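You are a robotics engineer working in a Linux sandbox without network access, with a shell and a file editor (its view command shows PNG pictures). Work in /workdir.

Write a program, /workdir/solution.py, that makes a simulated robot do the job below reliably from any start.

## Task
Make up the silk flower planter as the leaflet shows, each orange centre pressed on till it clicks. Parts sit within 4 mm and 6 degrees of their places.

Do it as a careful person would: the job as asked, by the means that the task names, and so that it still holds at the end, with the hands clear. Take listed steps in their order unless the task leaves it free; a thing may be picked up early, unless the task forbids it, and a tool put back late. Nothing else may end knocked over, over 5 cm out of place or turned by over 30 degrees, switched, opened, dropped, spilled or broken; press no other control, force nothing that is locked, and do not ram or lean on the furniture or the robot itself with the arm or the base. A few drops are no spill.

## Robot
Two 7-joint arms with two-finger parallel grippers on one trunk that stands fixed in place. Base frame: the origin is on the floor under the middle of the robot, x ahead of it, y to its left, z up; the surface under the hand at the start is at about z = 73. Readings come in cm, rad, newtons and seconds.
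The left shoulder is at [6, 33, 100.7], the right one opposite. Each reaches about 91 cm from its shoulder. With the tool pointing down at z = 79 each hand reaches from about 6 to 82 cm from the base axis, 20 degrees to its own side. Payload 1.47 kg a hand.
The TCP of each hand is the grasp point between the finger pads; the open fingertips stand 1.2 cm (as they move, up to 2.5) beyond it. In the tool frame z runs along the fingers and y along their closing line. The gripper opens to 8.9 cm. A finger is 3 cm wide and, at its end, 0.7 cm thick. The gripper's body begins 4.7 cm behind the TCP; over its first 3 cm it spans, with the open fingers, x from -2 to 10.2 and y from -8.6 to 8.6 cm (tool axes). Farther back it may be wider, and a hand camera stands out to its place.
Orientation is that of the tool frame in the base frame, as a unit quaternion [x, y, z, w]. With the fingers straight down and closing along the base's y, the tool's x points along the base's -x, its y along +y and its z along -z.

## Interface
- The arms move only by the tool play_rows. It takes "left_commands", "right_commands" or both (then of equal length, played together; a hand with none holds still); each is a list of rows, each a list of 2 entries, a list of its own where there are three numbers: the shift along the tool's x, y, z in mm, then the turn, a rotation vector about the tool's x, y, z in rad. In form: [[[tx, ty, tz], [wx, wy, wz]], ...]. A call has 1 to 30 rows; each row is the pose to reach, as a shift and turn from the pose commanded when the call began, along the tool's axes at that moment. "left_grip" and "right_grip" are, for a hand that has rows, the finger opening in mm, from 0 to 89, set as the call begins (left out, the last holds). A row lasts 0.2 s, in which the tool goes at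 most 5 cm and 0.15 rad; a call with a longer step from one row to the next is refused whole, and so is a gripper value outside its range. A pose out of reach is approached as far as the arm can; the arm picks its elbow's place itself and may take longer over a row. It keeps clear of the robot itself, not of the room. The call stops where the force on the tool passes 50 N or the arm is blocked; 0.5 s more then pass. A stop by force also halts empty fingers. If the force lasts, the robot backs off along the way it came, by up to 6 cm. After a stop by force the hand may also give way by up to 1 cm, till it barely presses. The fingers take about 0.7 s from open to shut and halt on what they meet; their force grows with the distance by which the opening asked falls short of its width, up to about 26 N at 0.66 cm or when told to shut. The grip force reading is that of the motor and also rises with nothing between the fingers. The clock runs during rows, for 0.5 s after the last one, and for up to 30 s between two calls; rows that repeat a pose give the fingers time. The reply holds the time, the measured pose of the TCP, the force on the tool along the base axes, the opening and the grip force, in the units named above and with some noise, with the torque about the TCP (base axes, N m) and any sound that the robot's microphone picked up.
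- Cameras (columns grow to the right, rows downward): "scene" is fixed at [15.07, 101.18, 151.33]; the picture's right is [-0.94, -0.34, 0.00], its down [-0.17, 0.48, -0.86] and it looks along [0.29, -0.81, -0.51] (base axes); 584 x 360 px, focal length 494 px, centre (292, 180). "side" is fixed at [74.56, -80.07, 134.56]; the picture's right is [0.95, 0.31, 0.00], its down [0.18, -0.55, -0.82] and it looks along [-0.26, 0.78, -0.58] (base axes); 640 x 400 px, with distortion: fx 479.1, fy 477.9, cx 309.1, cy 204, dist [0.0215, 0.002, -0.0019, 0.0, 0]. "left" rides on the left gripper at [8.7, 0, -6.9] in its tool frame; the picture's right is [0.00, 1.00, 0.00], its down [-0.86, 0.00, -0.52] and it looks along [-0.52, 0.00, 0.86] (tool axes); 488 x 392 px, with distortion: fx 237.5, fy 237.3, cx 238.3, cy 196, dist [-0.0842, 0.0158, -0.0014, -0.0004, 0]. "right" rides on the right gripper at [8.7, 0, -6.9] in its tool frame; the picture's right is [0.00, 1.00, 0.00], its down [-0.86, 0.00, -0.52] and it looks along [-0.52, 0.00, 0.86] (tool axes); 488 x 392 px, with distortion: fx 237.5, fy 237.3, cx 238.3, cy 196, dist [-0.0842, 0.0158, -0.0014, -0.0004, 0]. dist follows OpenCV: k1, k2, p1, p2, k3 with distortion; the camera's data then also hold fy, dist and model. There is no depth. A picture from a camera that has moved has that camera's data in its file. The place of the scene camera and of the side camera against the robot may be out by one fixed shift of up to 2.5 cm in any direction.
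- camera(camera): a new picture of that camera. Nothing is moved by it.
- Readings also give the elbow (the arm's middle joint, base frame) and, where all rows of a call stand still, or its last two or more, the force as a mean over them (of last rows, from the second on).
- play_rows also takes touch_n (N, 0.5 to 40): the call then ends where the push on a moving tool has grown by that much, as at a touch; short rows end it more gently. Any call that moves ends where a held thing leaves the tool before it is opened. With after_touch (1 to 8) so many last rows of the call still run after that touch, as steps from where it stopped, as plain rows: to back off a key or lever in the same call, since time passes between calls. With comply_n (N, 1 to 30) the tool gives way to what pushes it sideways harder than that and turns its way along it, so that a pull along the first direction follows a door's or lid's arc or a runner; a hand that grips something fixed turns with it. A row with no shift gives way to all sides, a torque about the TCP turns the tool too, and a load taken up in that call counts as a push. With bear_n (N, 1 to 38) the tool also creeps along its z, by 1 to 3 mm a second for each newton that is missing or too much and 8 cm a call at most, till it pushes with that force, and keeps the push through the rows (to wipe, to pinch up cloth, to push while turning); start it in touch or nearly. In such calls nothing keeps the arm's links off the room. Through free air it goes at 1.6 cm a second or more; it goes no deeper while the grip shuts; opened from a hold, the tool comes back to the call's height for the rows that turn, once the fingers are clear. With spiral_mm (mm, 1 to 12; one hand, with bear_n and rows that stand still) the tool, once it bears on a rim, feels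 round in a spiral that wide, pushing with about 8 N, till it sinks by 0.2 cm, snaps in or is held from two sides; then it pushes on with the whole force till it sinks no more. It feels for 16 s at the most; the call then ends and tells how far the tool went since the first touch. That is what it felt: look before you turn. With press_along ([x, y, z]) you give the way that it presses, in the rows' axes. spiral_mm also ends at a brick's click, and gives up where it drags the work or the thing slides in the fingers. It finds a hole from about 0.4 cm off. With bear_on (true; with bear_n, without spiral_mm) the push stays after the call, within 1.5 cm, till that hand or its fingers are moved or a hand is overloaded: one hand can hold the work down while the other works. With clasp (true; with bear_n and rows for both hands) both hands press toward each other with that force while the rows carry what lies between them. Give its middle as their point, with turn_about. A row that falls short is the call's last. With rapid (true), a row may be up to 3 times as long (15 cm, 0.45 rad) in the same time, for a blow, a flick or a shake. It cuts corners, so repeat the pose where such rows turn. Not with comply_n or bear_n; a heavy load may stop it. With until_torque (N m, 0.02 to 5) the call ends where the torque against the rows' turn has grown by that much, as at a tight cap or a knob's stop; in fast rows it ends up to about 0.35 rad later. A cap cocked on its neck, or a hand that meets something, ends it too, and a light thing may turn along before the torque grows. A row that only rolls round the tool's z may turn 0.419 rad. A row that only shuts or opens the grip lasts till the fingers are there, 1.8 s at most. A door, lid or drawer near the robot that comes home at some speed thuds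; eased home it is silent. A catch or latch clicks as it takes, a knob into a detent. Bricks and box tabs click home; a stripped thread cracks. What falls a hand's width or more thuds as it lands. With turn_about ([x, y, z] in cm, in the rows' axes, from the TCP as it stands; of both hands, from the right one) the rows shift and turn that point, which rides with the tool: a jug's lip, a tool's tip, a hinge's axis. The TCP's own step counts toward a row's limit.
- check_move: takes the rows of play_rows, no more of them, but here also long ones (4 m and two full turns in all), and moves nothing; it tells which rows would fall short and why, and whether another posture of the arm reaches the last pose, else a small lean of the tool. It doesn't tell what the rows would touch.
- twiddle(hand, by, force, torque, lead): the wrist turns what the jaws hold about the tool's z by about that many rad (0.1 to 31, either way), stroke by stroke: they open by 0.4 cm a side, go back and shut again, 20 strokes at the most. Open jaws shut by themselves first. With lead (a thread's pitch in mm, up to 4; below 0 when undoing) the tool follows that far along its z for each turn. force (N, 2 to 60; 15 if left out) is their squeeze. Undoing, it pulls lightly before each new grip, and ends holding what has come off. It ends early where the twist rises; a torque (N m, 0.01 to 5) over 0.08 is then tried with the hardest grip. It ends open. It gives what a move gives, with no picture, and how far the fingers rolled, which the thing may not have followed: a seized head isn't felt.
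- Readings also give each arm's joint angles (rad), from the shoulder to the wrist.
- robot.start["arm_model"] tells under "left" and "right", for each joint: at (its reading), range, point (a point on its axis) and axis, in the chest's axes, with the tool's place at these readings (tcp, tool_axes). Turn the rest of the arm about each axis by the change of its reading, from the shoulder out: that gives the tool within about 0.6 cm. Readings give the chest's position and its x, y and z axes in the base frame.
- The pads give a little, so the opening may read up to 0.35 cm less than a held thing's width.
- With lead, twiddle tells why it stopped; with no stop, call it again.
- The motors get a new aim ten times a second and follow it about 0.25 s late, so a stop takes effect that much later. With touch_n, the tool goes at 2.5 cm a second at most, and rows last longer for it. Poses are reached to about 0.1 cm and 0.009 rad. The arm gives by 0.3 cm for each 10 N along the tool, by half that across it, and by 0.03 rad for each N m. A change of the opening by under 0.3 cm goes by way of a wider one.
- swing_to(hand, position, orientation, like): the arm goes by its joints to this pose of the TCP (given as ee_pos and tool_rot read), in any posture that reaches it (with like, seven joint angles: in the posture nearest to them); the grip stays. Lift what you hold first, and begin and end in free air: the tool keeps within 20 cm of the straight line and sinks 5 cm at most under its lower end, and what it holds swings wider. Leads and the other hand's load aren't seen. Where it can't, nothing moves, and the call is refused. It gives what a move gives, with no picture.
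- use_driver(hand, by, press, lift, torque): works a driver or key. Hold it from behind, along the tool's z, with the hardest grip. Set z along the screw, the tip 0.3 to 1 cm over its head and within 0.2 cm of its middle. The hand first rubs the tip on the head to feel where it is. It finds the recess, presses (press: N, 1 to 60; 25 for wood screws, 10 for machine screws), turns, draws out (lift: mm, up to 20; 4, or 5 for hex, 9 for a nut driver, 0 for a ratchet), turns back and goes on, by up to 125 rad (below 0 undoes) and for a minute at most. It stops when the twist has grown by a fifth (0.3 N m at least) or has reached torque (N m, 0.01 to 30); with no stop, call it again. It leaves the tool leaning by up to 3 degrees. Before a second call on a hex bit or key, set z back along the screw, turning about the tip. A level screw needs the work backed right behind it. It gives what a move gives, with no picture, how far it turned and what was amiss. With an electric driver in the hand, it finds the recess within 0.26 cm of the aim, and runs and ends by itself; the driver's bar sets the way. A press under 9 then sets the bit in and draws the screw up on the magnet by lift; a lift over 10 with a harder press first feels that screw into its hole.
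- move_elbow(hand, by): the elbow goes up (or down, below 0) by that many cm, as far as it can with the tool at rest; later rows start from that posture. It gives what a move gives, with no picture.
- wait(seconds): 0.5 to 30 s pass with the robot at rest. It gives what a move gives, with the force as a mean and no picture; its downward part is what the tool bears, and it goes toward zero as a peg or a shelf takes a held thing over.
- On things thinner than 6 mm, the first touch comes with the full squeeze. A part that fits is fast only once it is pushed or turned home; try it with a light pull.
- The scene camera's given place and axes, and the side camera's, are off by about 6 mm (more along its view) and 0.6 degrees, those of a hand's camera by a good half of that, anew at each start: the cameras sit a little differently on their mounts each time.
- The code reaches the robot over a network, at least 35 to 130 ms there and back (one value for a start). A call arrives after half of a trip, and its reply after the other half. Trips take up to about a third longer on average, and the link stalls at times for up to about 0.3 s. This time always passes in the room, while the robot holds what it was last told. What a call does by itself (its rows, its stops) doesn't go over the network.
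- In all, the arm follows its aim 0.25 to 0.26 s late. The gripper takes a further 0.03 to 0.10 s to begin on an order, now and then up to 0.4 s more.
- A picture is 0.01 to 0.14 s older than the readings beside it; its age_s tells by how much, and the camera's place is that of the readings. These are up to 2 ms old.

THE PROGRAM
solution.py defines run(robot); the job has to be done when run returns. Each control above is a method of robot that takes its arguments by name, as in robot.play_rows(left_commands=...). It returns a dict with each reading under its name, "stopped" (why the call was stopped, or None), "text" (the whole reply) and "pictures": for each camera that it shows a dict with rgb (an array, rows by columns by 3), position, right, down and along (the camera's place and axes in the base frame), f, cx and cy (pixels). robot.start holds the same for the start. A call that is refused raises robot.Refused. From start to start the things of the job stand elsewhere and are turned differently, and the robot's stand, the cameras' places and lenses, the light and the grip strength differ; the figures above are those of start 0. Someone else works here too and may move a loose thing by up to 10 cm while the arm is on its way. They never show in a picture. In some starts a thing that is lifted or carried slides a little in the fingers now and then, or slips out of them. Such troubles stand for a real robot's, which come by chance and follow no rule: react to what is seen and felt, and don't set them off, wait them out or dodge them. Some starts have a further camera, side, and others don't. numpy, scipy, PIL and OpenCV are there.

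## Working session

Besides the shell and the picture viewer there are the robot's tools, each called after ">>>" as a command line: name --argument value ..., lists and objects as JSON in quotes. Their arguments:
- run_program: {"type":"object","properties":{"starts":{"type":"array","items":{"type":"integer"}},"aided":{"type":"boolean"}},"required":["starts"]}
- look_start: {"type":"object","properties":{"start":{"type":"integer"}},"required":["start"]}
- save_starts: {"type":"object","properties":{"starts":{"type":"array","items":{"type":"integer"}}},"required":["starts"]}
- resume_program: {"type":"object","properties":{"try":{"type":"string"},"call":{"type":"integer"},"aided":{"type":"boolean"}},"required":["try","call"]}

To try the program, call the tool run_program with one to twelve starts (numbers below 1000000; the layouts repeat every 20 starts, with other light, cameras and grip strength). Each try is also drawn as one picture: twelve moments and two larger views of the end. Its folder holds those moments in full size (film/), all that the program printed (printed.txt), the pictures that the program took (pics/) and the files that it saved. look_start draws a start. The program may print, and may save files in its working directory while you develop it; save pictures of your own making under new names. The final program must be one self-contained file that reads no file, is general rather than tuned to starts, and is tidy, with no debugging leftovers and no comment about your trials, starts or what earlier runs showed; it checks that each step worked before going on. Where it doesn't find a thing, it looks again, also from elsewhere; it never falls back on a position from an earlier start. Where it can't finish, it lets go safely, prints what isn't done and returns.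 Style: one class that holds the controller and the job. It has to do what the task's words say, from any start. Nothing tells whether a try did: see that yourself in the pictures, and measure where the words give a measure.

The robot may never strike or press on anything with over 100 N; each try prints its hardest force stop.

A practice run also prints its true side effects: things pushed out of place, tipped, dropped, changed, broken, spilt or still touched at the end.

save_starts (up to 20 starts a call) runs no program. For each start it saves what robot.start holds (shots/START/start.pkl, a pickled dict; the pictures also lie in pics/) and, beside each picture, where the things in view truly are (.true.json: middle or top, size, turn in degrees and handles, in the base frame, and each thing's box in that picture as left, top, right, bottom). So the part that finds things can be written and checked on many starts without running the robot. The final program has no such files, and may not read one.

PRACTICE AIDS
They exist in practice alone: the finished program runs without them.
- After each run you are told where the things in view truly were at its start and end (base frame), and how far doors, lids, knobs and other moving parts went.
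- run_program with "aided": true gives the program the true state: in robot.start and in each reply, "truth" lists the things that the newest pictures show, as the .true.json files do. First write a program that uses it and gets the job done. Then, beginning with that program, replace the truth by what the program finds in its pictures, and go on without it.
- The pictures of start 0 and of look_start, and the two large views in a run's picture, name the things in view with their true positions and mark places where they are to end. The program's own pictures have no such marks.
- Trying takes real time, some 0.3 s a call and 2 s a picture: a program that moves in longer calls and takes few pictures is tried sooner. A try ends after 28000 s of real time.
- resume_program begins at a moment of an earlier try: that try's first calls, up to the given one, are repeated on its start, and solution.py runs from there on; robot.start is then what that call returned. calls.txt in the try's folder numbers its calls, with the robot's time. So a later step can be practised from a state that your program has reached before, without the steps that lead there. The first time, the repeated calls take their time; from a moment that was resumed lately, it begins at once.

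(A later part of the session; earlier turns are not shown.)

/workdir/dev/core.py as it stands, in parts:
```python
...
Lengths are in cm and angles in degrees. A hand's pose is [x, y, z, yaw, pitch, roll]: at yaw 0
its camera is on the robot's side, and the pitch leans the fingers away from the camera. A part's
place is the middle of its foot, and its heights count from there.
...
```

View /workdir/tmp/a.png

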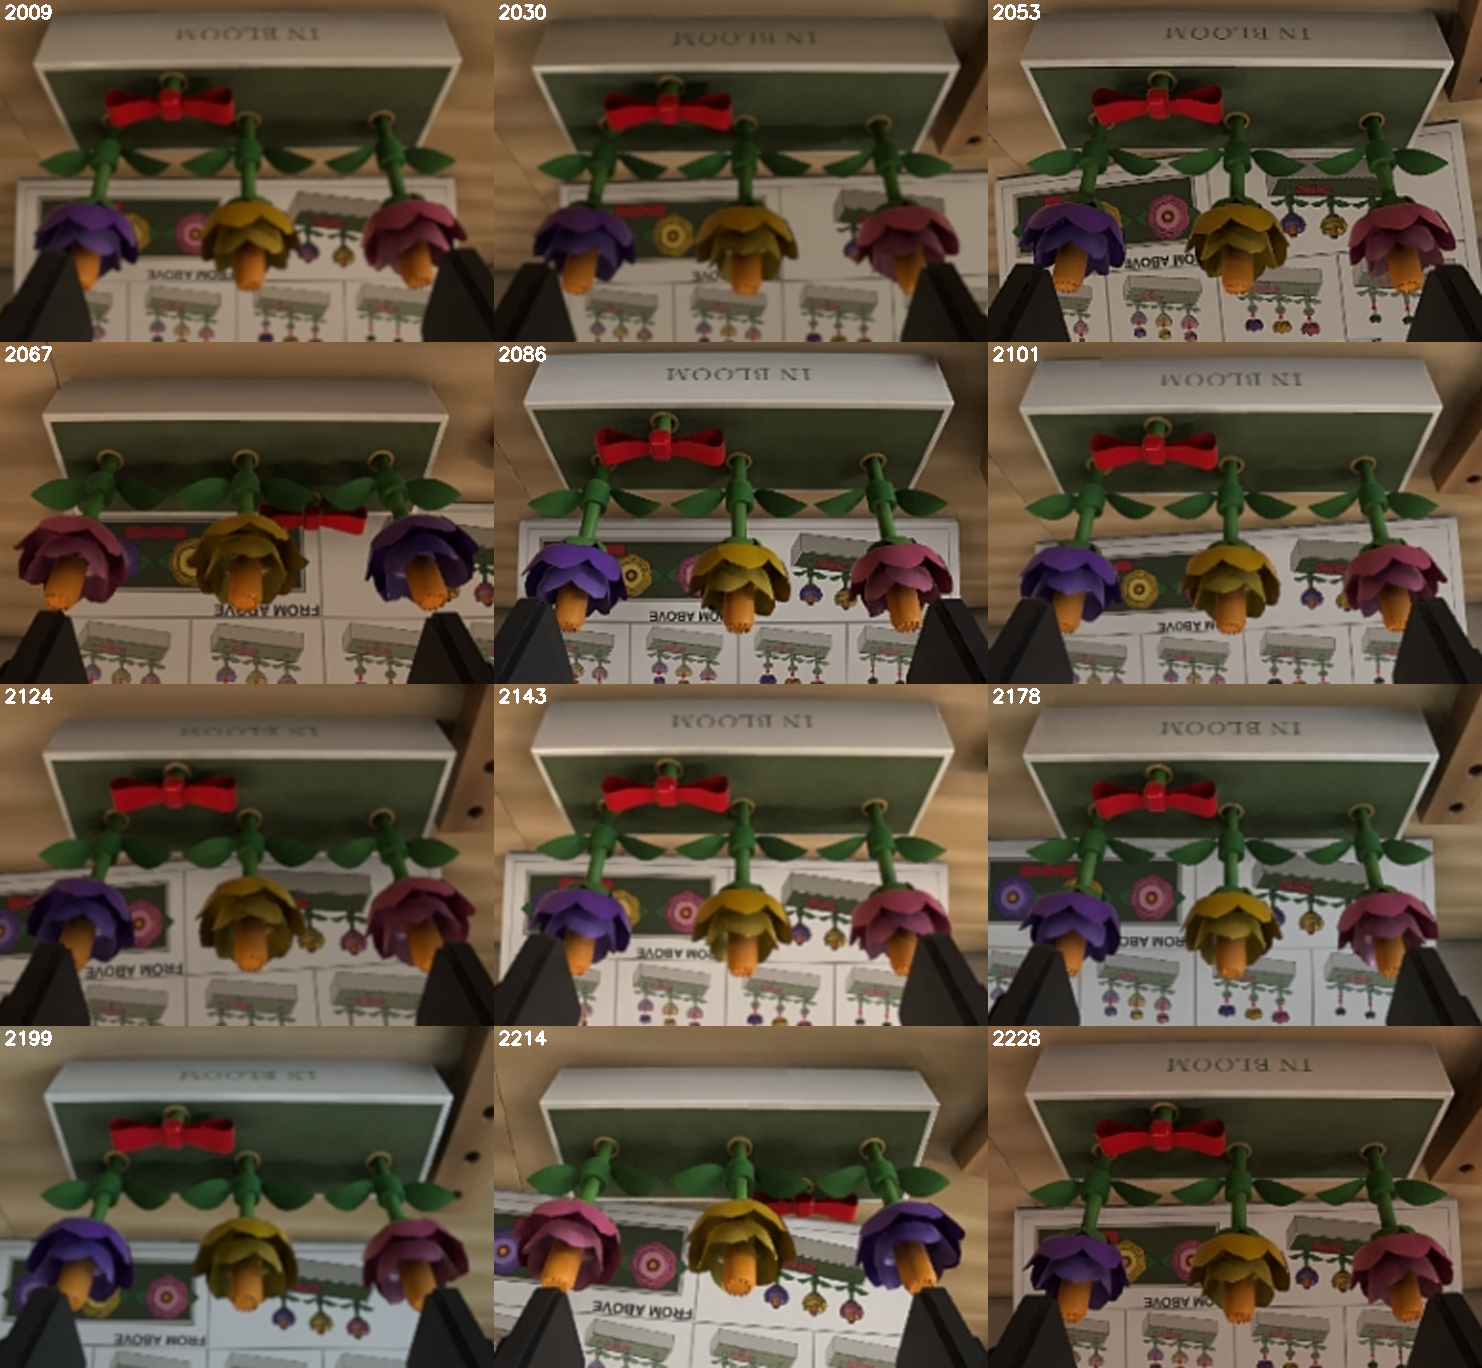

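```bash
cd /workdir && cat > tmp/t66.py <<'EOF'
import glob,re,os
for d in sorted(glob.glob('runs/031_*')):
    L=[l.split() for l in open(d+'/calls.txt') if re.match(r'\d+ ',l)]
    s=''.join({'camera':'C','play_rows':'p','check_move':'','swing_to':''}.get(l[3],'?') for l in L)
    cams=[i for i,c in enumerate(s) if c=='C']
    # runs of 5 or more pictures with at most 4 moves between them, after the survey: searches
    runs=[];cur=[0]
    for k in range(1,len(cams)):
        if cams[k]-cams[k-1]<=5: cur.append(k)
        else: runs.append(cur); cur=[k]
    runs.append(cur)
    print(d[5:],len(cams),[(r[0],len(r)) for r in runs if len(r)>=6])
EOF
python tmp/t66.py; head -3 runs/031_start2178/calls.txt
```

```text
031_start2009 93 [(0, 27)]
031_start2030 97 [(0, 27), (45, 8)]
031_start2053 90 [(0, 27)]
031_start2067 108 [(0, 29), (38, 9), (82, 9)]
031_start2086 133 [(0, 27), (56, 12), (71, 31)]
031_start2101 96 [(0, 28)]
031_start2124 93 [(0, 27)]
031_start2143 100 [(0, 27), (71, 12)]
031_start2178 135 [(0, 28), (54, 7), (61, 7), (68, 9), (78, 6), (85, 9), (95, 8)]
031_start2199 99 [(0, 27), (50, 12)]
031_start2214 92 [(0, 28)]
031_start2228 90 [(0, 28)]
1 1.2 s play_rows
2 4.2 s swing_to
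3 5.3 s play_rows
```

View /workdir/runs/031_start2178/film.png

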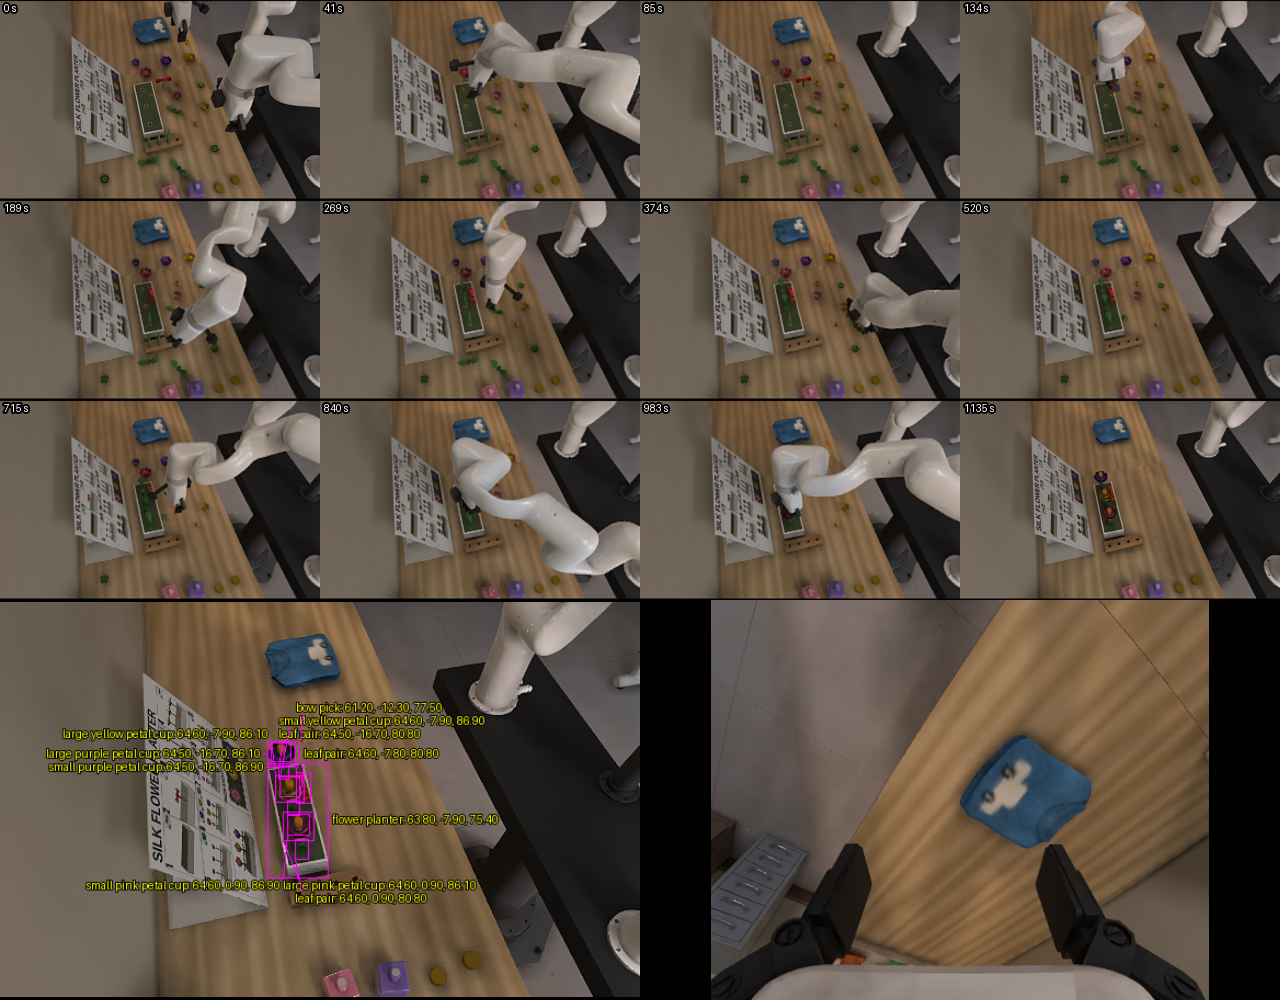

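```bash
cd /workdir && cat > tmp/t67.py <<'EOF'
import sys,glob,os,cv2,numpy as np
run=glob.glob('/workdir/runs/031_start'+sys.argv[1])[0]
fs=sorted(glob.glob(run+'/pics/*.png'),key=lambda p:int(os.path.basename(p).split('_')[0]))
fs=[f for f in fs if not os.path.basename(f).startswith('000')]
ks=eval(sys.argv[2]); T=[]
for k in ks:
    im=cv2.imread(fs[k])[40:330,64:424]; im=cv2.resize(np.clip(im*1.25,0,255).astype(np.uint8),None,fx=0.62,fy=0.62,interpolation=cv2.INTER_AREA); cv2.putText(im,str(k),(3,14),0,0.5,(255,255,255),2); T.append(im)
while len(T)%7: T.append(0*T[0])
cv2.imwrite('/workdir/tmp/a.png',np.vstack([np.hstack(T[i:i+7]) for i in range(0,len(T),7)])); print(len(fs))
EOF
python tmp/t67.py 2178 "range(54,103)"
```

```text
135
```

View /workdir/tmp/a.png

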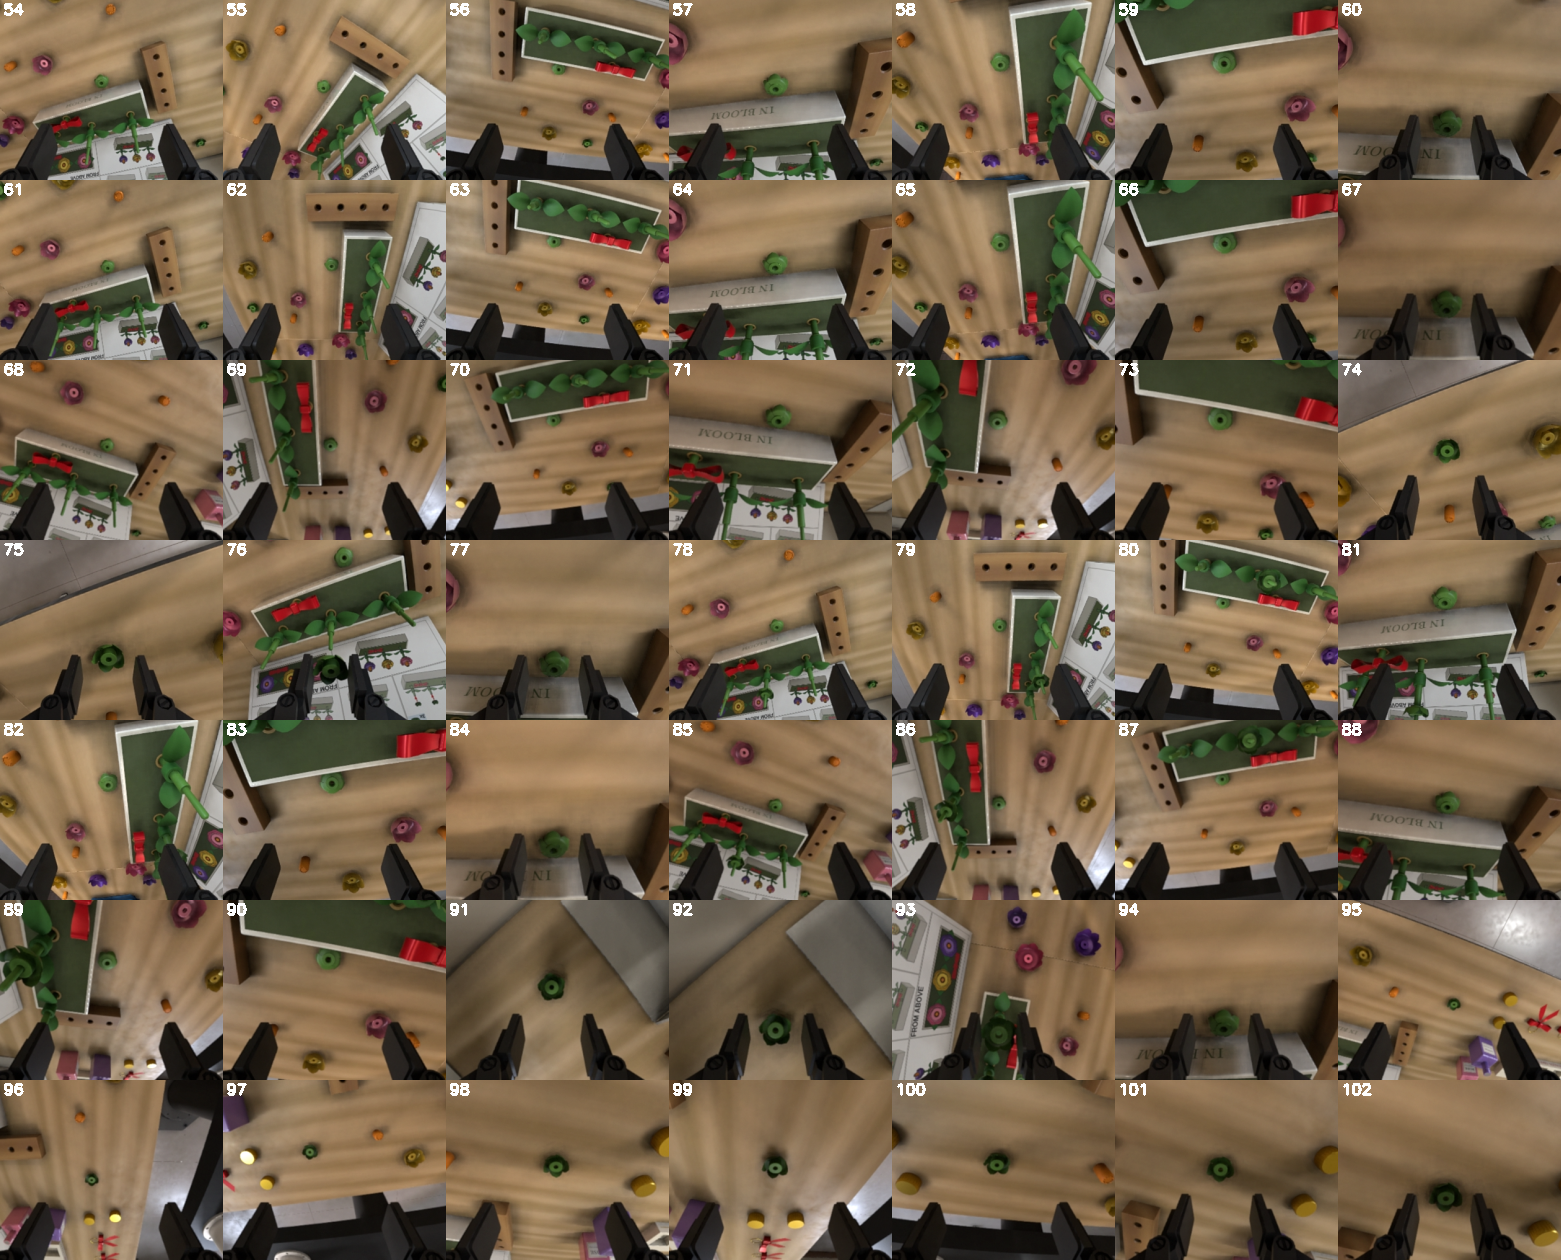

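```bash
cd /workdir && for k in 54 61 68 78 85 95; do n=$(grep camera runs/031_start2178/calls.txt | sed -n "${k}p" | cut -d' ' -f1); echo "pic $((k-1)): $(sed -n "${n},$((n+9))p" runs/031_start2178/calls.txt | sed 's/ s play_rows/p/; s/ s check_move/k/; s/ s camera/C/' | tr '\n' ';')"; done; python tmp/t67.py 2086 "list(range(54,64))+list(range(66,103,2))"
```

```text
pic 53: 268 442.4C;269 444.4p;270 445.2p;271 445.9p;272 447.1p;273 448.9p;274 449.0k;275 451.7p;276 452.8p;277 453.0k;
pic 60: 306 505.7C;307 507.5p;308 509.1p;309 510.2p;310 511.6p;311 511.7k;312 516.1p;313 519.6 s swing_to;314 519.9k;315 523.8p;
pic 67: 339 559.2C;340 561.0p;341 561.8p;342 562.6p;343 563.4p;344 564.1p;345 565.8p;346 567.0p;347 568.3p;348 568.5k;
pic 77: 391 634.0C;392 635.8p;393 636.6p;394 638.2p;395 639.4p;396 640.7p;397 641.0k;398 643.0p;399 643.0C;400 643.2k;
pic 84: 425 682.1C;426 683.9p;427 685.4p;428 686.6p;429 688.0p;430 688.1k;431 690.1p;432 690.2C;433 690.4k;434 693.4p;
pic 94: 469 752.3C;470 754.1p;471 754.8p;472 755.6p;473 757.3p;474 759.1p;475 765.3k;476 768.9p;477 772.8p;478 774.2p;
133
```

View /workdir/tmp/a.png

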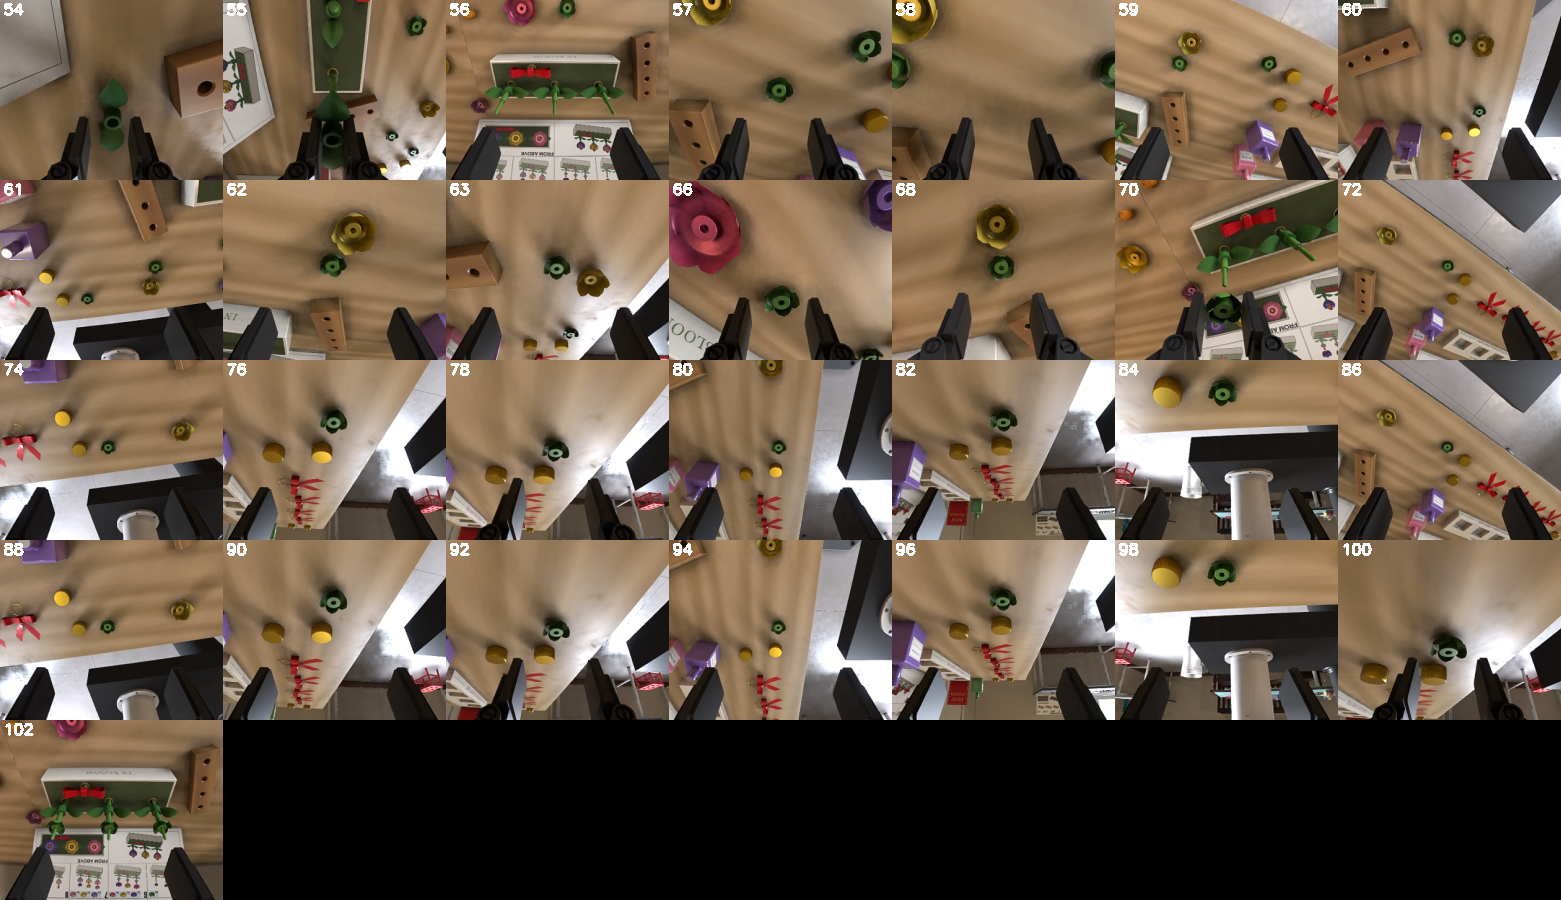

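```bash
cd /workdir && cat > solution.py <<'EOF'
import numpy as np
from scipy.spatial.transform import Rotation as R
def run(robot):
    s=robot.start
    print({k:s[k] for k in s if k.endswith(("ee_pos","grip_width","ft_force","gripper_force")) or k=="stopped"})
    hand=min(("left","right"),key=lambda h:s[h+"_ee_pos"][2])
    A=R.from_quat(s[hand+"_tool_rot"]).as_matrix(); print(hand,A[:,2].round(2))
    robot.camera(camera=hand)
    r=robot.play_rows(**{hand+"_commands":[[(np.array([0,0,8.0*k])@A).tolist(),[0,0,0]] for k in range(1,5)]})
    print(r["stopped"],r[hand+"_grip_width"]); robot.camera(camera=hand)
EOF
```

```text
(no output)
```

>>> resume_program --try "031_start2178" --call 308 --aided true

```text
start 2178: the program ran to its end; ended at 506 s after 3 calls; force stops 0; side effects: none; picture: runs/032_start2178/film.png
truly, at the start (base frame, cm): flower planter middle [63.8, -7.9, 75.4], turned -90.0 degrees; flower stem middle [59.1, 8.9, 80.0], turned -88.0 degrees; leaf pair middle [57.5, 19.6, 73.7], turned -60.0 degrees; flower calyx middle [85.3, 17.2, 73.5], turned 106.0 degrees; large pink petal cup middle [60.6, -28.6, 74.0], turned -1.0 degrees; small pink petal cup middle [49.5, -12.3, 74.0], turned 180.0 degrees; flower stem middle [62.9, 9.0, 80.0], turned -88.0 degrees; leaf pair middle [52.5, -5.2, 73.7], turned 143.0 degrees; flower calyx middle [41.6, 15.3, 73.5], turned -67.0 degrees; large yellow petal cup middle [36.9, -33.4, 74.0], turned -165.0 degrees; small yellow petal cup middle [39.2, -3.9, 74.0], turned -128.0 degrees; flower stem middle [66.7, 9.1, 80.0], turned -88.0 degrees; leaf pair middle [68.3, 14.5, 73.7], turned -2.0 degrees; flower calyx middle [36.7, -15.6, 73.5], turned -107.0 degrees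; large purple petal cup middle [49.3, -33.9, 74.0], turned -84.0 degrees; small purple petal cup middle [64.4, -36.3, 74.0], turned -39.0 degrees
truly, at the end (base frame, cm): flower planter middle [63.8, -7.9, 75.4], turned -90.0 degrees; flower stem middle [64.7, 0.9, 81.0], turned -118.0 degrees; leaf pair middle [57.5, 19.6, 73.7], turned -60.0 degrees; flower calyx middle [85.3, 17.2, 73.5], turned 106.0 degrees; large pink petal cup middle [60.6, -28.6, 74.0], turned -1.0 degrees; small pink petal cup middle [49.5, -12.3, 74.0], turned 180.0 degrees; flower stem middle [64.6, -7.9, 81.0], turned -79.0 degrees; leaf pair middle [52.5, -5.2, 73.7], turned 143.0 degrees; flower calyx middle [41.6, 15.3, 73.5], turned -67.0 degrees; large yellow petal cup middle [36.9, -33.4, 74.0], turned -165.0 degrees; small yellow petal cup middle [39.2, -3.9, 74.0], turned -128.0 degrees; flower stem middle [64.5, -16.7, 81.0], turned -8.0 degrees; leaf pair middle [64.6, 0.9, 80.8], turned -89.0 degrees; flower calyx middle [36.7, -15.6, 73.5], turned -107.0 degrees; large purple petal cup middle [49.3, -33.9, 74.0], turned -84.0 degrees; small purple petal cup middle [64.4, -36.3, 74.0], turned -39.0 degrees
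{'stopped': None, 'left_ee_pos': [33.92, 53.98, 103.98], 'left_ft_force': [0.0, 0.5, 0.4], 'left_grip_width': 8.88, 'left_gripper_force': 0.0, 'right_ee_pos': [62.1, -8.99, 82.57], 'right_ft_force': [-0.1, -3.9, 2.9], 'right_grip_width': 2.25, 'right_gripper_force': 1.5}
right [-0.    0.01 -1.  ]
None 2.21
```

```bash
cd /workdir && cp tmp/final_v8.py solution.py; cat > tmp/t68.py <<'EOF'
import glob,re
for f in sorted(glob.glob('runs/0[123]*/log.txt')):
    L=open(f).read().split('\n')
    for i,l in enumerate(L):
        m=re.match(r'  FOUND (calyx|large|small) \[.*?\] tilt (\d+)',l)
        if m and int(m[2])>25:
            seg=L[i+1:i+30]; g=next((x for x in seg if x.startswith('  grasp')),None)
            if not g or not seg[0].startswith('PLAN '+m[1]): continue
            k=seg.index(g); ws=[(float(a),float(b)) for x in seg[k:] for a,b in re.findall(r" w ([\d.]+) \{'\w+_grip': ([\d.]+)",x)]
            shut=next((w for w in ws[1:] if w[1]<ws[0][1]-5),None)
            end=next((x for x in seg[k:] if re.match(r'MISHAP|  BAD|  set down',x)),'')
            print(f[5:-8],m[1],m[2],'pitch',g.split()[-4 if g.split()[-2]==']' else -3],shut,end[:34])
EOF
python tmp/t68.py
```

```text
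016_start465 small 180 pitch 35. (3.0, 0.0)   BAD GRASP True 3.0
016_start465 small 180 pitch -56. (3.01, 0.0)   BAD GRASP True 3.01
016_start465 small 180 pitch 25. (3.05, 0.0)   BAD GRASP True 3.05
016_start465 small 180 pitch -56. (3.01, 0.0)   BAD GRASP True 3.01
016_start465 small 180 pitch 35. (3.0, 0.0)   BAD GRASP True 3.0
016_start465 small 180 pitch 25. (2.96, 0.0)   BAD GRASP True 2.96
018_start507 calyx 180 pitch -56. (0.01, 0.0)   BAD GRASP True 0.01
018_start507 calyx 180 pitch -56. (2.91, 0.0)   set down [48.3 11.4 76.9 10.  46
021_start886 small 180 pitch 0. (3.99, 0.0) MISHAP the pink small could not be
025_start1283 small 180 pitch -56. (3.74, 29.499999999999996)   set down [35.5  2.2 76.9 20.  46
025_start1367 small 70 pitch 25. (3.76, 29.499999999999996)   set down [ 48.7  -8.   75.8  60.
026_start1492 calyx 180 pitch -56. (2.94, 21.5)   set down [ 40.9 -10.   76.9  20.
```

```bash
cd /workdir && cmp solution.py tmp/final_v8.py && echo SAME && wc -l solution.py && ls runs | tail -20 && ls src
```

```text
SAME
1643 solution.py
030_start1842
030_start1865
030_start1891
030_start1912
030_start1934
030_start1955
030_start1976
031_start2009
031_start2030
031_start2053
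031_start2067
031_start2086
031_start2101
031_start2124
031_start2143
031_start2178
031_start2199
031_start2214
031_start2228
032_start2178
a_head.py
b_move.py
c_see.py
d_survey.py
e_plan.py
f_find.py
g_hand.py
h_job.py
```

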